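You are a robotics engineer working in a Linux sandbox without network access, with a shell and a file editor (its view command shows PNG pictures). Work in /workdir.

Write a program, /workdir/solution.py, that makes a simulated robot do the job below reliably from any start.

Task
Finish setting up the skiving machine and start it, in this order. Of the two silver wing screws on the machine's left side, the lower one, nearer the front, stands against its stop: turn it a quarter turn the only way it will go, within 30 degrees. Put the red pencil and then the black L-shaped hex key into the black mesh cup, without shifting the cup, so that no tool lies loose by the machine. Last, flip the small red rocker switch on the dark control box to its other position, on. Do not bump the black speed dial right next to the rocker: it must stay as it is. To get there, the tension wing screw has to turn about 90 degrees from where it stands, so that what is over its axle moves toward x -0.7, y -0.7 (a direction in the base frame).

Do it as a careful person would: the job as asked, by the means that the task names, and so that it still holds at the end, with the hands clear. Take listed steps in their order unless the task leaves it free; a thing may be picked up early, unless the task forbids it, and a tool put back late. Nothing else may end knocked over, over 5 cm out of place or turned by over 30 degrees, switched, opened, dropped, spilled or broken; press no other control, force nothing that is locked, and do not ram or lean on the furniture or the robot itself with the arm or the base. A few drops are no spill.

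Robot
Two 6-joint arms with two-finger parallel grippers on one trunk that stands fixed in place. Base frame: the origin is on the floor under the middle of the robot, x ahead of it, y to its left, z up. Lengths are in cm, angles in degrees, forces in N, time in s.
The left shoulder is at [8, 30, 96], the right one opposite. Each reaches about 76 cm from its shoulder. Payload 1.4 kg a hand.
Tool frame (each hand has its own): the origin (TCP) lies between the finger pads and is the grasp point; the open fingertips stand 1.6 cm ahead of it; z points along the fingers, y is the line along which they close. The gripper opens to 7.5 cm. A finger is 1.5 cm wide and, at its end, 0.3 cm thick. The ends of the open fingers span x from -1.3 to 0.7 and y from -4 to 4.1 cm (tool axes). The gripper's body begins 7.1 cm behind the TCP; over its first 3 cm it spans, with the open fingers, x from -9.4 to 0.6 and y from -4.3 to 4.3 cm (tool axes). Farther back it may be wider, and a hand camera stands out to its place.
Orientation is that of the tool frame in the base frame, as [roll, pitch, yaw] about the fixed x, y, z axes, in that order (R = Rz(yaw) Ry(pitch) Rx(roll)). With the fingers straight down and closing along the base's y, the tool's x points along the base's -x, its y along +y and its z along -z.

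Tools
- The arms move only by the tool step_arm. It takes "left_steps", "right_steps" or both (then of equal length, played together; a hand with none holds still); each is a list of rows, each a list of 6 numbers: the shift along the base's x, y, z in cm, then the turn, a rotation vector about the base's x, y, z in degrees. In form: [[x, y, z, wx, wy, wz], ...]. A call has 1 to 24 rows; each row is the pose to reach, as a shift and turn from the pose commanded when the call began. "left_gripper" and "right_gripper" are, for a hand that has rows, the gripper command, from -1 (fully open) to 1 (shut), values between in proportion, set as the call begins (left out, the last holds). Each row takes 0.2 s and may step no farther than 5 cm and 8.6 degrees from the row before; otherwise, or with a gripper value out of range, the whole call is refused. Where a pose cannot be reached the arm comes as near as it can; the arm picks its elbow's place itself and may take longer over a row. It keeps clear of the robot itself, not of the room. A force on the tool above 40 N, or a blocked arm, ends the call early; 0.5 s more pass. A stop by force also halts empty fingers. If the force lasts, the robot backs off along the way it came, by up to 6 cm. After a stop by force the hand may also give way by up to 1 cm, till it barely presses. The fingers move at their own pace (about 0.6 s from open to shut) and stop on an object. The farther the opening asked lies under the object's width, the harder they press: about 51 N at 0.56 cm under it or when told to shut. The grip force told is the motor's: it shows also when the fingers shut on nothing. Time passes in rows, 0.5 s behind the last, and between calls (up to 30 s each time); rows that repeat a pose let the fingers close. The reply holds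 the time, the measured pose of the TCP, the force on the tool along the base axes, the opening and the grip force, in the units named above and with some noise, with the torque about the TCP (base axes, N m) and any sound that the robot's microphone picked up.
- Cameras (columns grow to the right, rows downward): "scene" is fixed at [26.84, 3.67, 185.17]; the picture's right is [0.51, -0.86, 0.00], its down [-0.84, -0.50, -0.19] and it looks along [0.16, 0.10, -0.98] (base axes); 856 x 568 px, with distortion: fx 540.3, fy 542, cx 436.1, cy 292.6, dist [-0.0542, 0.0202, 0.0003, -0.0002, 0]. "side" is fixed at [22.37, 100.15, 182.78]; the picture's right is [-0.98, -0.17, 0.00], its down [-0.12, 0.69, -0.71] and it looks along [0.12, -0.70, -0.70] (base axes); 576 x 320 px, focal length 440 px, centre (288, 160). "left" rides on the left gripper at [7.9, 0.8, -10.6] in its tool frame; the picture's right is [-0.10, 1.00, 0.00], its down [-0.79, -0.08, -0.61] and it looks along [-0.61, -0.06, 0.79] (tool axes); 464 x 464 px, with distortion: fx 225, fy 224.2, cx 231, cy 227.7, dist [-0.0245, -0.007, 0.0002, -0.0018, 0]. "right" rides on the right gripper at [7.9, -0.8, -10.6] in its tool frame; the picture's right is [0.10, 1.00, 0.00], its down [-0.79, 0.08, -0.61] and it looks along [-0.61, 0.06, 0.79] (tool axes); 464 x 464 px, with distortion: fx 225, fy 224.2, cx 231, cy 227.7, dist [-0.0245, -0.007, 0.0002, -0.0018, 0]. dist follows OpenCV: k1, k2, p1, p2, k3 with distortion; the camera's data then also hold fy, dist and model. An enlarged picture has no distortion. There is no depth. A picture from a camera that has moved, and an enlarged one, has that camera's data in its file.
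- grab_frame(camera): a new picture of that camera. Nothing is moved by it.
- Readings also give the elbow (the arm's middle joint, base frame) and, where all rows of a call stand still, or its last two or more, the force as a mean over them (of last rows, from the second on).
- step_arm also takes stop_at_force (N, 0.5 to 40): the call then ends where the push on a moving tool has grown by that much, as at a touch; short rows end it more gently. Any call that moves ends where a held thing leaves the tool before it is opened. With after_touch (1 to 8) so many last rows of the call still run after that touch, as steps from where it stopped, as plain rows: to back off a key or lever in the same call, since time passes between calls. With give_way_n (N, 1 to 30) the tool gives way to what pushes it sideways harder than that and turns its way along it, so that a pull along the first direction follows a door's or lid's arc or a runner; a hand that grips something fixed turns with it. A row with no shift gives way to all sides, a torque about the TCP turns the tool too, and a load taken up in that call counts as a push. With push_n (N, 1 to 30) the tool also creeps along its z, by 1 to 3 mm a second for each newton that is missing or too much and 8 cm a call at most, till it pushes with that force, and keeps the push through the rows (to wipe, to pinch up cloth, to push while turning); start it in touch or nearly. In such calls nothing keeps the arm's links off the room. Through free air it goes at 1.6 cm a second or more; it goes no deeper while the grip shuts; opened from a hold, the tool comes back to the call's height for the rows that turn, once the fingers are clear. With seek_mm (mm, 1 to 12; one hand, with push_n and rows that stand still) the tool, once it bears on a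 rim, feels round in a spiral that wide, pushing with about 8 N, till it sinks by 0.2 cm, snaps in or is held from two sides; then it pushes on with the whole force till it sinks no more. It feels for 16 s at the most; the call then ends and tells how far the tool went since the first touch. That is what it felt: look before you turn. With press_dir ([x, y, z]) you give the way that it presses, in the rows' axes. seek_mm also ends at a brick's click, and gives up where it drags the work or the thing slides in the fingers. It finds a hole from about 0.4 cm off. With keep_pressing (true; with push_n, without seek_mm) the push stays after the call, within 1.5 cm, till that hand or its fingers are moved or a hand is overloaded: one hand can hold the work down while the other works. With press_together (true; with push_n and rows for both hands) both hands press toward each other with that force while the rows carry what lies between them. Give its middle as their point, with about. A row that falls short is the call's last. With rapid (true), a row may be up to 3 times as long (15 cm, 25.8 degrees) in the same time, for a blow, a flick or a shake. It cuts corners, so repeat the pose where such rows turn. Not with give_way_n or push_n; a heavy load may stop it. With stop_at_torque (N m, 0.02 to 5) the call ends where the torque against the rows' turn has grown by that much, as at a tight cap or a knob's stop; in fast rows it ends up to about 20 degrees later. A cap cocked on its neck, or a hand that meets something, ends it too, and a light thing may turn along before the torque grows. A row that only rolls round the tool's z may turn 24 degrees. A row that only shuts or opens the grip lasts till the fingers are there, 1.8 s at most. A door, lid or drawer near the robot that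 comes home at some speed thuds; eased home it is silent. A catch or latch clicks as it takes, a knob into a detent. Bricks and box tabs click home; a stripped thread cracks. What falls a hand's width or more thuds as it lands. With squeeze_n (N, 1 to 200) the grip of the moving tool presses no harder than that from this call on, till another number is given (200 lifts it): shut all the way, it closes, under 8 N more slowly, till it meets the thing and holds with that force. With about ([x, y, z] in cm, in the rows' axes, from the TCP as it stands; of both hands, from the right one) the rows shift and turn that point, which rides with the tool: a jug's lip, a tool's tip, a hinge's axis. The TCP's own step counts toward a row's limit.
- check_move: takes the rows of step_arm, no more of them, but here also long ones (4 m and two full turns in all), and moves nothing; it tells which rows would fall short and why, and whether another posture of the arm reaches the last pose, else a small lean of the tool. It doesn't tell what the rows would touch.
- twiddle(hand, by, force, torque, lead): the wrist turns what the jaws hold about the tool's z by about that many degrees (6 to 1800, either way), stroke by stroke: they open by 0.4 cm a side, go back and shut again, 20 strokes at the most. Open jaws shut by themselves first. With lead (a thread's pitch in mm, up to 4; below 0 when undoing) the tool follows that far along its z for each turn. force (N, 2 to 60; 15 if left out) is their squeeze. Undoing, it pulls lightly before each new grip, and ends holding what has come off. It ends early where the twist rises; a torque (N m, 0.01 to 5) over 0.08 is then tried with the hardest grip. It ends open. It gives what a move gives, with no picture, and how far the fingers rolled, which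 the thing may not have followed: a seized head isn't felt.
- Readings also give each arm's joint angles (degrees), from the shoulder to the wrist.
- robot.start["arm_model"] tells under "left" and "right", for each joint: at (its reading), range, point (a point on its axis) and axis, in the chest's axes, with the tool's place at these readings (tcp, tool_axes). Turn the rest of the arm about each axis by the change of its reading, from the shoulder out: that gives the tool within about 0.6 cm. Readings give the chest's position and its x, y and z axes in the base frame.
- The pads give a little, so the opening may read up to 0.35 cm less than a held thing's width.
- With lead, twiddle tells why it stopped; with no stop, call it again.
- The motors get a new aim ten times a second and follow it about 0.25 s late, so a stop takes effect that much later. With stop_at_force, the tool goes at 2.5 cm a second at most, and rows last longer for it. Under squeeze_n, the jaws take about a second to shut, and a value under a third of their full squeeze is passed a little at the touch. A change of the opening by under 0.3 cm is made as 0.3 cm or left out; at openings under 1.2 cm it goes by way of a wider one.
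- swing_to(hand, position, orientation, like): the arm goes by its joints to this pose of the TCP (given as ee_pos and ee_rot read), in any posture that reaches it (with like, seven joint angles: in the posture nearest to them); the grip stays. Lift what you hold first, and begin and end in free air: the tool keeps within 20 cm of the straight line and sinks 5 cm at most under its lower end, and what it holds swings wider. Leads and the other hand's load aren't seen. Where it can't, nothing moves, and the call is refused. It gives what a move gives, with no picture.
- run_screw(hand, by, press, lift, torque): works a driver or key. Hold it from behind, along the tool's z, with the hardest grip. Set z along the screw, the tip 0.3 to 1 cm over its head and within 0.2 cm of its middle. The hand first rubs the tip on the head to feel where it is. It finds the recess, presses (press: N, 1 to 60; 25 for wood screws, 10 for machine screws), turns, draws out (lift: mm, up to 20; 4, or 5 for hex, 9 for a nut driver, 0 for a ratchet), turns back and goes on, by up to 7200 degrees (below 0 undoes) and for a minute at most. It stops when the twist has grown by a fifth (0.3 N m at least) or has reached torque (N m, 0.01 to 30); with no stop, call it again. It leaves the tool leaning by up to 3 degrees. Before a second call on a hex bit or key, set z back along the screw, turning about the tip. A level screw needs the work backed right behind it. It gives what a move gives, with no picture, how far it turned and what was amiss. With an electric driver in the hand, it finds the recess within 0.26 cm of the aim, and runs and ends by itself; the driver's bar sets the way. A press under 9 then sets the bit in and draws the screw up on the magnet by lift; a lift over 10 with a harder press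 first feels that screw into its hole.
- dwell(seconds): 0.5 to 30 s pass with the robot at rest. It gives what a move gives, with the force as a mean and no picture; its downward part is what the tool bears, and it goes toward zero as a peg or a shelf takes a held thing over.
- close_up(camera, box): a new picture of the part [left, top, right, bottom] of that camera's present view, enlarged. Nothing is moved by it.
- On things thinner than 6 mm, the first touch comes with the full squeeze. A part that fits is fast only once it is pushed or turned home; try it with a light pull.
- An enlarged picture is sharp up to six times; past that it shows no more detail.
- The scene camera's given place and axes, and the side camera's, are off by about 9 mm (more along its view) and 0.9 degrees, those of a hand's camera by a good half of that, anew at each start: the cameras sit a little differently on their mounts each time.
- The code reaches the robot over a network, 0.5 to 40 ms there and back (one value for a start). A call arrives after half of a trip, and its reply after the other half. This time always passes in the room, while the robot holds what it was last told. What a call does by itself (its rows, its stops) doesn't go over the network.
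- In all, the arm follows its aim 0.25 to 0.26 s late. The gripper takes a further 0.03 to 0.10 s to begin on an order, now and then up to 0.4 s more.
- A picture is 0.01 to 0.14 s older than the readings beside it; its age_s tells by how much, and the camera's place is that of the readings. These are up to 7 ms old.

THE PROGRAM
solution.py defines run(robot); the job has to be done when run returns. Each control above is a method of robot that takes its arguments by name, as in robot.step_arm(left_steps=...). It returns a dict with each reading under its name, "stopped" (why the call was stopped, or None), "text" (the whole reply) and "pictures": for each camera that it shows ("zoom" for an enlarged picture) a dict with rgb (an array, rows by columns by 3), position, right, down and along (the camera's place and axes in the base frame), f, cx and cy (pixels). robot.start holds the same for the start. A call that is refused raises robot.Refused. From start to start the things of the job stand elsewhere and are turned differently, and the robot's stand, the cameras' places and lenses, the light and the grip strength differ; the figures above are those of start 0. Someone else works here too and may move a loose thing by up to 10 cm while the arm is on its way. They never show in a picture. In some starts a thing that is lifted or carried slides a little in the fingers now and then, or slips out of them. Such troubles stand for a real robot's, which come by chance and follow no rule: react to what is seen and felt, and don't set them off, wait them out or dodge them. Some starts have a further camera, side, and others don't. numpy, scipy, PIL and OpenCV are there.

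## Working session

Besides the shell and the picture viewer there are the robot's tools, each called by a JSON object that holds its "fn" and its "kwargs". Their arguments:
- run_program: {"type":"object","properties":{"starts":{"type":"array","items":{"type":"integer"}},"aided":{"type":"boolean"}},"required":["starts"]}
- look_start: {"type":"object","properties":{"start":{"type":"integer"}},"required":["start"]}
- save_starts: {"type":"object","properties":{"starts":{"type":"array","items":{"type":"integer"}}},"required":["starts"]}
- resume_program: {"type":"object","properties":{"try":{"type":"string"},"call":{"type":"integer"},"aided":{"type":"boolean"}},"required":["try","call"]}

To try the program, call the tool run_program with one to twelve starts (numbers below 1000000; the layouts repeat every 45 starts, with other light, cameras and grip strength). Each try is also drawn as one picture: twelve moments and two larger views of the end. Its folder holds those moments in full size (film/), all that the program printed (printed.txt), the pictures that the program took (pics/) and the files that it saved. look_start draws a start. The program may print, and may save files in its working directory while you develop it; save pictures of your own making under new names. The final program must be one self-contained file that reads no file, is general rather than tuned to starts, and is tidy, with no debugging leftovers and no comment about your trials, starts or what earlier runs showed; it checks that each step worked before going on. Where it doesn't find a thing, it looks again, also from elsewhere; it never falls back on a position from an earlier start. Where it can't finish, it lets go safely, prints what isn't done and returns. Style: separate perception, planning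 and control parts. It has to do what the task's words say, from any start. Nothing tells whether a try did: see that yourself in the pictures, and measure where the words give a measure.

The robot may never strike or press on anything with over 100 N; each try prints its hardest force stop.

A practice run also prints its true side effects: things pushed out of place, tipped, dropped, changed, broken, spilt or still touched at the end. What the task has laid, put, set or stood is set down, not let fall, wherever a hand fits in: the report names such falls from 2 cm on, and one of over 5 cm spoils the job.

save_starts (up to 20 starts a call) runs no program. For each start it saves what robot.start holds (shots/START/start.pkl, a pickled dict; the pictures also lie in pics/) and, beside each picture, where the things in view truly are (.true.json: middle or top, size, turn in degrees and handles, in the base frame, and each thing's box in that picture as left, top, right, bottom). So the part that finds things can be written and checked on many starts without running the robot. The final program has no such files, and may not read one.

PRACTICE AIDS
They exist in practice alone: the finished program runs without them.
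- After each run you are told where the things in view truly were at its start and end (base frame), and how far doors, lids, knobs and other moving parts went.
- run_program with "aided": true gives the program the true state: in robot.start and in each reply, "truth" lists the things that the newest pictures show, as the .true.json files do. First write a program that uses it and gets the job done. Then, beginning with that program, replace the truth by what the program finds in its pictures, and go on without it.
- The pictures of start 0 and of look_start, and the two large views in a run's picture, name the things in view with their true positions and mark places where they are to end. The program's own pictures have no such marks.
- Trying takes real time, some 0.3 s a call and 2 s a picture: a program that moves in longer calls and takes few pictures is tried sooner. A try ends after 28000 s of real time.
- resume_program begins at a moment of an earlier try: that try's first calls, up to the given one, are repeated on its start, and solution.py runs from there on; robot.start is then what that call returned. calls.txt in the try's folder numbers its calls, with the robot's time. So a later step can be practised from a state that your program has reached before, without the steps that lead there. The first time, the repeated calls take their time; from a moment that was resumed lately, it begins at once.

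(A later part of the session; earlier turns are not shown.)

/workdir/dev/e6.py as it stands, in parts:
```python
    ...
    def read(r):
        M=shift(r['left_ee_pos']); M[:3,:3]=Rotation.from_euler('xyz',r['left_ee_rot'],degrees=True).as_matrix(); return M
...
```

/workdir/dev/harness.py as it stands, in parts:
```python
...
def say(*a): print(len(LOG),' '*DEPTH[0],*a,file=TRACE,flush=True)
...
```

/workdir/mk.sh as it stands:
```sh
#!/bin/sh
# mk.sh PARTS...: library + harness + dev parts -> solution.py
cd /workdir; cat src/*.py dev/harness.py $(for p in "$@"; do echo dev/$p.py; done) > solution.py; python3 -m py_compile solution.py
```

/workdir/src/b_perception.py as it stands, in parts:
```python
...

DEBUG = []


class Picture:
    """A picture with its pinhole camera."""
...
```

```bash
cd /workdir && sed -n 1,300p src/e_job.py
```

```text
# =============================================================================
# The job
# =============================================================================

# How a thing is searched for and confirmed, the height of its middle, a radius that takes it in,
# and the part of the bench (in the machine's frame) where the search for it begins.
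Thing = namedtuple("Thing", "name search confirm height radius first_spot")
CUP = Thing("cup", search_cup, confirm_cup, 6, 10, (-42, -35))
CONTROL_BOX = Thing("control box", search_box, confirm_box, 3, 12, (-25, -50))

# The grip on a tool and where the tool lay; how far along its shaft the fingers missed that grip (None
# until seen), and by what angle it has sagged between them.
Hold = namedtuple("Hold", "grip lying slide sag")


def lying(tool):
    radius = np.abs(tool.gaps).max() + 3
    return Thing(tool.name, partial(search_tool, tool), partial(confirm_tool, tool), 0, radius, (-50, -10))


class Job:
    """The steps of the job, and what has been seen so far."""

    PARKED = np.array([-20.0, -10, 68, 78, 90, 0])
    LOOKOUT = np.array([0.0, 12, 46, 78, 90, 0])
    # Views of the machine: target, azimuth (both in its frame), dip, distance and radius.
    LEFT_VIEWS = (((-4, -14, 5), -25, 35, 45, 28), ((-4, -4, 2), -45, 30, 30, 17))
    RIGHT_VIEWS = (((-6, -20, 5), 25, 35, 65, 28), ((-8, -20, 3), 10, 45, 35, 24), ((-8, -20, 5), 45, 25, 45, 26))

    def __init__(self, robot):
        readings = dict(robot.start)
        self.left, self.right = self.arms = [Arm(robot, hand, readings) for hand in ("left", "right")]
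        self.calibration = None
        self.seen = {}  # the last known poses of things, by name
        self.in_cup = []  # blocks for what stands in the cup, in its frame
        self.looked_into = None  # where the cup stood when that was seen
        self.hold = None  # how the tool in hand was taken

    # --- Getting about ---

    @property
    def machine(self):
        return self.calibration.machine

    @property
    def cup(self):
        return self.seen[CUP.name]

    @property
    def control_box(self):
        return self.seen[CONTROL_BOX.name]

    def cup_contents(self):
        return [block._replace(pose=self.cup @ block.pose) for block in self.in_cup]

    def standing_things(self):
        return [tube(self.cup, CUP_BORE, CUP_RADIUS, CUP_HEIGHT), *self.cup_contents(),
                *control_box_blocks(self.control_box)]

    def nearest_arm(self, point):
        return min(self.arms, key=lambda arm: length(point - arm.kinematics.base))

    def space(self, arm, blocks=None, opening=None, loaded=True, machine=None):
        """The room that an arm has; without blocks given, it keeps above all that may stand on the bench."""
        other = self.right if arm is self.left else self.left
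        machine = self.machine if machine is None else machine
        fixed = SURROUNDINGS + arm_blocks(other.kinematics, self.PARKED) + machine_blocks(machine)
        if blocks is None:
            blocks = [box(machine, -100, -20, -100, 5, -AXLE_HEIGHT, 4.7), *self.cup_contents()]
        balls = arm.kinematics.hand_balls(arm.opening if opening is None else opening)
        return Space(arm.kinematics, np.vstack([balls, arm.load]) if loaded else balls, fixed + blocks)

    def travel(self, arm, joints):
        """Takes an arm to joint angles on a free way, with the other arm parked."""
        for each, goal in [(other, self.PARKED) for other in self.arms if other is not arm] + [(arm, joints)]:
            if each is arm or np.abs(each.joints - goal).max() > 10:
                each.anchor()
                route = self.space(each).route(each.joints, goal, 2.5)
                if route is None:
                    raise Setback(f"the {each.hand} arm has no free way")
                for waypoint in route:
                    each.swing(waypoint)

    def face(self, arm, target, azimuth, dip, distance, margin=3):
        """Points an arm's camera at target. Returns whether that could be done."""
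        joints = plan_view(self.space(arm), arm.joints, target, azimuth, dip, distance, margin)
        if joints is not None:
            with suppress(Setback):
                self.travel(arm, joints)
                return True
        return False

    def back_off(self, arm, offset):
        """Moves a hand straight by offset, as far as it reaches and keeps clear of the robot and the machine."""
        poses = shift(np.outer(np.linspace(0, 1, 20), offset)) @ arm.aim
        _, slack, clearance = self.space(arm, [], loaded=False).rate(poses)
        free = np.cumprod((slack[1:] > min(1, slack[0])) & (clearance[1:] > min(1, clearance[0] - 0.1))).sum()
        if free:
            with suppress(Setback):
                arm.follow([poses[free]])

    def rise(self, arm, height=13):
        """Lifts a hand until it aims the fingertips, and what they hold, at a height over the bench."""
        points = transform(inverse(self.machine) @ arm.aim, np.vstack([FINGERTIP, arm.load[:, :3]]))
        missing = height - AXLE_HEIGHT - points[:, 2].min()
        if missing > 0.3:
            self.back_off(arm, missing * Z)

    def stand_clear(self):
        for arm in self.arms:
            with suppress(Failure):
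                if self.calibration:
                    self.rise(arm)
                    self.travel(arm, self.PARKED)
                else:
                    arm.swing(self.PARKED)

    # --- Finding the machine, and calibrating the arms on it ---

    def get_ready(self):
        for arm in self.arms:
            arm.move_by(7 * Z, step=3, opening=arm.FULL_OPENING)
            arm.swing(self.PARKED)
        self.find_machine()
        self.calibrate(self.left, self.LEFT_VIEWS)

    def find_machine(self):
        arm = self.left
        for yaw in (-20, 30, -50, 5, 55, -35, 18):
            arm.swing(np.array([yaw, *self.LOOKOUT[1:]]))
            fit = search_machine([arm.look(), arm.look(transform(arm.pose, (-3, 0, 50)), 35)])
            if fit:
                level = shift([*origin(fit.pose)[:2], BENCH + AXLE_HEIGHT]) @ turn(Z, heading(fit.pose[:3, 0]))
                self.calibration = Calibration(self.arms, level)
                self.calibration.add(arm, fit)
                return
        raise Failure("the machine is nowhere to be seen")

    def sight_fingers(self, arm):
        picture = arm.look(transform(arm.pose, -1.5 * Z), 7.5, hide_fingers=False)
        fit = refind([(picture, finger_edges(arm.opening))], arm.pose, (0.45, 0.3))
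        if fit.share > 0.5:
            self.calibration.add(arm, fit, of_fingers=True)

    def sight_machine(self, arm, target, radius, doubt):
        """The machine's pose as the arm's camera sees it from where it is, or None."""
        views = [(picture, MACHINE_EDGES) for picture in (arm.look(target, radius), arm.look())]
        handle = transform(self.machine, HANDLE)
        if length(handle - origin(arm.camera)).min() < 12:
            for picture, _ in views:
                picture.hide(handle)
        for scale in (1, 2):
            fit = refind(views, self.machine, scale * np.array(doubt))
            if is_sound(fit, 100, 0.47):
                self.calibration.add(arm, fit)
                return fit.pose
        return None

    def calibrate(self, arm, views):
        """Sights the machine from each of the views; where that fails, from beside them."""
        sightings = 0
        for aside, (target, azimuth, dip, distance, radius) in itertools.product((0, -15, 15), views):
            target = transform(self.machine, target)
            if self.face(arm, target, heading(self.machine[:3, 0]) + azimuth + aside, dip, distance, margin=5):
                self.sight_fingers(arm)
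                sightings += self.sight_machine(arm, target, radius, (1.0, 2.5)) is not None
            if sightings == len(views):
                return
        raise Failure(f"the {arm.hand} hand's camera does not make out the machine")

    # --- The wing screw ---

    SCREW_OPENING = 4.6

    def look_at_wings(self):
        """The angle of the screw's wings, seen along its axle."""
        arm = self.left
        for azimuth, dip in ((-85, 15), (-75, 10), (-95, 25), (-70, 25), (-85, 5)):
            if self.face(arm, origin(self.machine), heading(self.machine[:3, 0]) + azimuth, dip, 18):
                machine = self.sight_machine(arm, origin(self.machine), 8, (0.6, 1.2))
                angle = None if machine is None else read_wings(arm.look(origin(machine), 2.2), machine)
                if angle is not None:
                    return angle
        raise Failure("the wings of the screw are not made out")

    def plan_stroke(self, machine):
        stroke = plan_stroke(self.space(self.left, opening=self.SCREW_OPENING, machine=machine), machine)
        if stroke is None:
            raise Setback("the left hand has no room at the screw")
        return stroke

    def ratchet(self, angle):
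        """Turns the screw by its collar, in as many equal strokes as the arm's reach calls for."""
        def pinch(tilt, back=0.0):
            return pinch_pose(machine, stroke.azimuth, tilt, back)

        def arc(start, end, step):
            arm.follow(list(pinch(np.linspace(start, end, 8)[1:])), step=step)
            return end

        arm, machine = self.left, self.machine
        stroke = self.plan_stroke(machine)
        arm.grip(self.SCREW_OPENING)
        self.travel(arm, arm.kinematics.joints(pinch(stroke.middle, 4)))
        try:
            for back, doubt in ((1.5, (0.4, 0.8)), (0, (0.3, 0.6))):
                machine = self.sight_machine(arm, transform(machine, (-2, -2, 1)), 8, doubt)
                if machine is None:
                    raise Setback("the machine is not made out from close by")
                stroke = self.plan_stroke(machine)
                arm.follow([pinch(stroke.middle, back)], step=1)
            tilt = stroke.middle
            for start, end in share_out(angle, stroke):
                arc(tilt, start, 1.8)
                arm.grip(0, squeeze_n=15)
                arm.grip(0)
                if abs(arm.opening - COLLAR_WIDTH) > 0.4:
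                    raise Setback("the fingers are not on the collar")
                tilt = arc(start, end, 1.2)
                arm.grip(self.SCREW_OPENING)
        finally:
            arm.grip(self.SCREW_OPENING)
            self.back_off(arm, -5 * arm.pose[:3, 2])
            arm.grip(arm.FULL_OPENING)

    def turn_screw(self):
        """Turns the screw a quarter turn off its stop, going by what its wings show."""
        at_stop, missing = self.look_at_wings(), 90
        for _ in range(6):
            with suppress(Setback):
                self.ratchet(missing)
            missing = wrapped(at_stop + 75 - self.look_at_wings(), 180) + 15
            if abs(missing) <= 12:
                return
        if abs(missing) > 24:
            raise Failure(f"the wing screw stands {abs(missing):.0f} degrees off a quarter turn")

    # --- Finding the loose things ---

    SEARCH_SPOTS = ((-50, -10), (-25, -10), (-42, -35), (-25, -50), (-45, 20), (-45, -60))

    def survey(self):
        self.calibrate(self.right, self.RIGHT_VIEWS)
        self.locate(CONTROL_BOX)
        self.locate(CUP)

    def spot(self, arm, thing, expected=None):
        """Looks for a thing from where the arm is: where it is expected, else in all of the view."""
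        def look(*where):
            picture = arm.look(*where)
            if thing.name == KEY.name:
                picture.hide(transform(self.cup, CUP_WALL * (1.2, 1.2, 1.15) - Z))
                picture.hide(transform(self.control_box, BOX_WITH_CABLES))
            return picture

        for is_search in (False, True):
            pose = thing.search(look(), self.machine) if is_search else expected
            if pose is not None:
                pose = thing.confirm(look(origin(pose) + thing.height * Z, thing.radius), pose)
            if pose is not None:
                self.seen[thing.name] = pose
                return pose
        return None

    def inspect(self, thing, arm=None, sides=(0, 50, -50)):
        """Looks from close by at where a thing was last seen, and follows it if it has moved. Gives the arm, or None."""
        sides = list(sides)
        for _ in range(6):
            expected = self.seen[thing.name]
            target = origin(expected) + thing.height * Z
            looker = arm or self.nearest_arm(target)
            if self.face(looker, target, heading(target - looker.kinematics.base) + sides[0], 62, 24):
                pose = self.spot(looker, thing, expected)
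                if pose is not None and length(origin(pose) - origin(expected)) < 2.5:
                    return looker
                if pose is not None:
                    continue
            sides.pop(0)
            if not sides:
                break
        return None

    def search(self, thing):
        """Looks for a thing, if need be all over the bench and from several sides. Gives the arm that sees it, or None."""
        arm = thing.name in self.seen and self.inspect(thing)
        spots = sorted(self.SEARCH_SPOTS, key=lambda spot: length(np.subtract(spot, thing.first_spot)))
        for aside, (x, y) in itertools.product((0, 50, -50), spots):
            if arm:
                break
            target = transform(self.machine, (x, y, -AXLE_HEIGHT))
            looker = self.nearest_arm(target)
            if self.face(looker, target, heading(target - looker.kinematics.base) + aside, 62, 36):
                arm = self.spot(looker, thing) is not None and self.inspect(thing)
        return arm or None

    def locate(self, thing):
        arm = self.search(thing)
        if arm is None:
```

```bash
cd /workdir && sed -n 300,600p src/e_job.py
```

```text
        if arm is None:
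            raise Failure(f"the {thing.name} is nowhere to be seen")
        return arm

    def look_into_cup(self, tool, arm=None):
        """Whether a tool is in the cup. It is looked into from two sides at least, which tells how the pencil leans."""
        views, leaning, is_seen = [], None, False
        for side in (-35, 35, 95, -95, 0, 150):
            looker = self.inspect(CUP, arm, [side])
            if looker:
                views.append((looker.look(origin(self.cup) + 8 * Z, 11), self.cup))
                leaning = find_leaning_pencil(views)
                is_seen = leaning is not None if tool is PENCIL else is_seen or shows_key_in(*views[-1])
            if is_seen and len(views) > 1:
                break
        self.in_cup, self.looked_into = [] if leaning is None else tool_blocks(PENCIL, leaning), self.cup
        return is_seen

    # --- Putting the tools away ---

    PICKING_OPENING, RELEASE_OPENING, HOVER = 3.2, 2.4, 11

    def plan_insertion(self, arm, tool, load):
        """The pencil is to lean across the arms' way and away from the rocker, which leaves room for what follows."""
        ways = np.array([origin(self.cup) - each.kinematics.base for each in self.arms])
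        across = unit(np.cross(Z, (1 / length(ways) ** 3) @ ways))
        away = np.sign(across @ (origin(self.cup) - origin(self.control_box)))
        bench = box(self.cup, -40, 40, -40, 40, -5, 0)
        space = self.space(arm, [bench, *self.standing_things()], self.RELEASE_OPENING, loaded=False)
        return plan_insertion(space, self.cup, self.cup_contents(), load, 15 * away * across * (tool is PENCIL))

    def plan_handling(self, tool, mishaps):
        def insertion_cost(arm, held):
            insertion = self.plan_insertion(arm, tool, tool_balls(tool, held))
            return insertion.cost if insertion else np.inf

        pose, blocks = self.seen[tool.name], self.standing_things()
        spaces = {arm: self.space(arm, blocks, self.PICKING_OPENING) for arm in self.arms}
        return plan_handling(spaces, tool, pose, insertion_cost, free_places(self.machine, tool, pose, blocks), mishaps)

    def come_down(self, arm, pose):
        """Lowers the fingertips onto the bench at pose."""
        arm.follow([shift(2.5 * Z) @ pose])
        arm.settle(pose, level=True)
        for force in (6, 8, 11, 14):
            with suppress(Setback):
                arm.move_by((pose[2, 3] - 2.0 - arm.pose[2, 3]) * Z, step=0.7, stop_at_force=force)
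            if arm.pose[2, 3] < pose[2, 3] + 1.2:
                return
        if arm.pose[2, 3] > pose[2, 3] + 2.2:
            raise Setback("the fingers do not get down to the bench")

    def pick_up(self, arm, tool, grip):
        """Takes a tool off the bench, looking at it twice on the way down."""
        def over(height):
            return shift(height * Z) @ grasp_poses(tool, self.seen[tool.name], grip)

        def look_again(leeway):
            expected = self.seen[tool.name]
            pose = self.spot(arm, lying(tool), expected)
            if pose is None or pose_distance(pose, expected) > 4 or length(origin(pose) - origin(expected)) > leeway:
                if sight_room(origin(arm.camera), origin(expected)) > 1:
                    raise Setback(f"the {tool.name} is not where it was")
                pose = self.seen[tool.name] = expected
            space = self.space(arm, self.standing_things(), self.PICKING_OPENING)
            if grasp_costs(space, tool, pose, grip[None]) == np.inf:
                raise Setback(f"the {arm.hand} hand has no room at the {tool.name}")

        self.travel(arm, arm.kinematics.joints(over(self.HOVER)))
        look_again(4)
        arm.follow([over(4.5)], opening=self.PICKING_OPENING)
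        look_again(1.5)
        self.come_down(arm, over(0))
        with suppress(Setback):
            arm.grip(0, press=0.7, squeeze_n=40)
        self.hold = Hold(grip, self.seen[tool.name], None, 0)
        arm.load = tool_balls(tool, held_pose(tool, self.hold.lying, grip))
        for _ in range(2):
            self.measure_load(arm, tool, [arm.look_at_load()])
            self.rise(arm)

    def holds(self, arm, tool):
        return len(arm.load) and 0.6 * tool.radius < arm.opening < 2 * tool.radius + 0.3

    def check_hold(self, arm, tool):
        if not self.holds(arm, tool):
            raise Setback(f"the {tool.name} is not between the fingers")

    def measure_load(self, arm, tool, pictures):
        """Sets an arm's load by pictures of the held tool. Gives the distance by which that has changed.

        The first sight of the tool's end tells where it has been gripped, later ones how far it has sagged.
        """
        self.check_hold(arm, tool)
        planned, slide = held_pose(tool, self.hold.lying, self.hold.grip), self.hold.slide
        if slide is None:
            slide = measure_held(tool, pictures, partial(slid, planned), np.arange(-2, 2, 0.05), 0.58)
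        held = slid(planned, slide or 0)
        sag = measure_held(tool, pictures, partial(sagged, held), np.arange(-15, 55, 0.5), 0.68)
        self.hold = self.hold._replace(slide=slide, sag=self.hold.sag if sag is None else max(sag, 0))
        before, arm.load = arm.load, tool_balls(tool, sagged(held, self.hold.sag))
        return np.abs(arm.load - before).max()

    def let_go(self, arm, back=0.0):
        """Opens the fingers a little, and draws them back and up."""
        arm.grip(self.RELEASE_OPENING)
        arm.load = np.empty((0, 4))
        if back:
            self.back_off(arm, back * unit(Z - arm.pose[:3, 2]))
        self.rise(arm, 17)
        arm.grip(arm.FULL_OPENING)

    def lay_down(self, arm, tool, place):
        pose = place @ inverse(held_pose(tool, self.hold.lying, self.hold.grip))
        self.travel(arm, arm.kinematics.joints(shift(self.HOVER * Z) @ pose))
        self.check_hold(arm, tool)
        self.come_down(arm, pose)
        self.seen[tool.name] = place
        self.let_go(arm)

    def lay_back(self, arm, tool):
        """Lays a held tool where it was taken from, or else at a free place near that."""
        blocks, grip, taken_at = self.standing_things(), self.hold.grip, self.hold.lying
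        places = np.vstack([taken_at[None], free_places(self.machine, tool, taken_at, blocks)])
        space = self.space(arm, blocks, self.RELEASE_OPENING, loaded=False)
        costs = grasp_costs(space, tool, places, grip * (1, 1, 1, 1, 0, 1)) + pose_distance(places, taken_at) / 30
        balls = tool_balls(tool, taken_at)
        costs[0] += 10 * (clearance_of(balls[:, :3], balls[:, 3], blocks) < 1)
        self.lay_down(arm, tool, places[np.argmin(costs)])

    def come_over_cup(self, arm, tool):
        """Brings a held tool over the cup's mouth, allowing for how it hangs by then. Gives the way in."""
        for _ in range(3):
            insertion = self.plan_insertion(arm, tool, arm.load)
            if insertion is None:
                raise Setback(f"the {arm.hand} hand has no way into the cup")
            pictures = []
            for height in insertion.rise + np.array([4, 2, 0]):
                self.travel(arm, arm.kinematics.joints(shift(height * Z) @ insertion.pose))
                pictures.append(arm.look_at_load())
            if self.measure_load(arm, tool, pictures) < 0.7:
                return insertion
        raise Setback(f"the {tool.name} does not stay put in the fingers")

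    def lower_into_cup(self, arm, tool, is_checked):
        """Brings a held tool down to the cup's floor. Returns False if the cup is missed on the way."""
        insertion = self.come_over_cup(arm, tool)
        for height in (insertion.rise, 7.5, 4, 0):
            goal = shift(height * Z) @ insertion.pose
            if height < insertion.rise:
                arm.move_by((goal[2, 3] - arm.pose[2, 3]) * Z, step=1)
            arm.settle(goal, tolerance=0.3, tries=3, level=height > 0)
            self.check_hold(arm, tool)
            if is_checked and misses_cup(arm.look(), self.cup):
                return False
        return True

    def insert(self, arm, tool):
        """Lets a held tool go inside the cup. If the cup is missed, it is looked at from above again."""
        doubted = None
        for _ in range(4):
            if not self.inspect(CUP, arm):
                raise Setback("the cup is not where it was")
            moved = np.inf if doubted is None else pose_distance(doubted, self.cup)
            if 1.2 < moved < 4:
                raise Setback(f"the {tool.name} may have pushed the cup")
            if self.in_cup and pose_distance(self.looked_into, self.cup) > 2:
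                self.look_into_cup(PENCIL, arm)
            self.check_hold(arm, tool)
            if self.lower_into_cup(arm, tool, is_checked=moved > 1.2):
                self.let_go(arm, back=4)
                self.in_cup = [ANYWHERE_IN_CUP]
                return
            doubted = self.cup
            self.rise(arm)
        raise Setback("the cup does not stay in its place")

    def recover(self, arm, tool):
        """Gets a hand clear after a setback; what it still holds is laid back on the bench. Returns whether it was."""
        for _ in range(3):
            self.rise(arm)
            if not self.holds(arm, tool):
                self.let_go(arm)
                return False
            with suppress(Setback):
                self.lay_back(arm, tool)
                return True
        raise Failure(f"the {tool.name} cannot be laid down again")

    def put_away(self, tool):
        """Gets a tool into the cup, turning it round on the bench first where that is handier."""
        was_let_go, mishaps = False, []
        for _ in range(10):
            if not self.search(lying(tool)):
                if was_let_go:
                    return
                raise Failure(f"the {tool.name} is nowhere to be seen")
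            self.locate(CUP)
            arm, grip, place, cost = self.plan_handling(tool, mishaps)
            if cost == np.inf:
                raise Failure(f"neither hand can take the {tool.name} to the cup")
            was_let_go = is_lifted = False
            try:
                self.pick_up(arm, tool, grip)
                if place is not None:
                    self.lay_down(arm, tool, place)
                    continue
                is_lifted = True
                self.insert(arm, tool)
                was_let_go = True
            except Setback as setback:
                say("setback", setback)
                mishaps.append((arm, grip))
                if self.recover(arm, tool) or not is_lifted:
                    continue
            if self.look_into_cup(tool):
                return
        raise Failure(f"the {tool.name} does not get into the cup")

    # --- The rocker ---

    PRESS_LEVERS = (1.3, 1.5, 1.1, 1.4)  # how far from the pivot it is pressed, attempt by attempt
    PRESS_FORCES = (3, 5, 7, 9, 12, 16)

    def plan_press(self, arm, lever):
        cup = tube(self.cup, 0, CUP_RADIUS + 1.5, CUP_HEIGHT + 1.5)
        face = self.control_box @ shift(rocked((lever, 0, 0.6), OFF)) @ turn(Y, ON)
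        return plan_press(self.space(arm, [cup, *self.standing_things()], 0), face)

    def press_rocker(self, lever):
        """Presses on the rocker's ON half with shut fingers. Returns whether it clicked."""
        presses = {arm: self.plan_press(arm, lever) for arm in self.arms}
        arm = min(presses, key=lambda arm: presses[arm].cost if presses[arm] else np.inf)
        press = self.inspect(CONTROL_BOX, arm) and self.plan_press(arm, lever)
        if not press:
            raise Setback("neither hand can get at the rocker")
        on_box = inverse(self.control_box) @ press.pose
        arm.grip(0, squeeze_n=20)
        try:
            self.travel(arm, arm.kinematics.joints(shift(7 * Z) @ press.pose))
            for height in (3.5, 1.5):
                self.spot(arm, CONTROL_BOX, self.control_box)
                goal = self.control_box @ on_box
                if pose_distance(goal, press.pose) > 3:
                    raise Setback("the control box is not where it was")
                arm.follow([shift(height * Z) @ goal], step=1)
                arm.settle(goal, tolerance=0.2, level=True)
            arm.move_by((goal[2, 3] - 0.5 - arm.pose[2, 3]) * Z, step=0.4)
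            return any(arm.press(force) for force in self.PRESS_FORCES)
        finally:
            self.rise(arm)
            arm.grip(arm.FULL_OPENING)

    def look_at_rocker(self):
        """ON or OFF as seen from the side, or None."""
        pivot = transform(self.control_box, ROCKER_PIVOT)
        arm = self.nearest_arm(pivot)
        azimuths = heading(self.control_box[:3, 0]) + np.array([70, -70, 110, -110])
        for azimuth in azimuths[np.argsort(np.abs(wrapped(azimuths - heading(pivot - arm.kinematics.base))))]:
            if self.face(arm, pivot, azimuth, 45, 24) and self.spot(arm, CONTROL_BOX, self.control_box) is not None:
                state = read_rocker(arm.look(transform(self.control_box, ROCKER_PIVOT), 6), self.control_box)
                if state is not None:
                    return state
        return None

    def switch_on(self):
        if not self.in_cup and self.search(lying(PENCIL)):
            self.put_away(PENCIL)
        for lever in self.PRESS_LEVERS:
            has_clicked = False
            with suppress(Setback):
                has_clicked = self.press_rocker(lever)
            state = self.look_at_rocker()
            if state == ON or state is None and has_clicked:
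                return
        raise Failure("the rocker does not go over")


def run(robot):
    job = Job(robot)
    steps = [("turning the wing screw", [job.get_ready, job.turn_screw]),
             ("putting the pencil into the cup", [job.survey, partial(job.put_away, PENCIL)]),
             ("putting the hex key into the cup", [partial(job.put_away, KEY)]),
             ("switching the machine on", [job.switch_on])]
    try:
        while steps:
            for action in steps[0][1]:
                action()
            steps.pop(0)
        print("All done.")
    except (Failure, robot.Refused) as trouble:
        print(f"Stopped: {trouble}. Not done: {', '.join(name for name, _ in steps)}.")
    job.stand_clear()
```

```bash
cd /workdir && cat > final.sh <<'EOF'
#!/bin/sh
# the clean single-file program, without the development hooks
cd /workdir
python3 - <<'PY'
import glob,re
s=''.join(open(f).read() for f in sorted(glob.glob('src/*.py')))
s=s.replace('DEBUG = []\n\n\n','\n')
s=re.sub(r'^ *DEBUG\.append\(.*\n','',s,flags=re.M)
s=s.replace('except Setback as setback:\n                say("setback", setback)\n','except Setback:\n')
assert 'DEBUG' not in s and 'say(' not in s
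open('final.py','w').write(s)
PY
python3 -m py_compile final.py && wc -l final.py
EOF
chmod +x final.sh && ./final.sh && grep -n -A4 '^# Perception' final.py && awk 'length>125' final.py | wc -l && ./mk.sh none && echo built
```

```text
1878 final.py
328:# Perception
329-# =============================================================================
330-
331-
332-class Picture:
0
built
```

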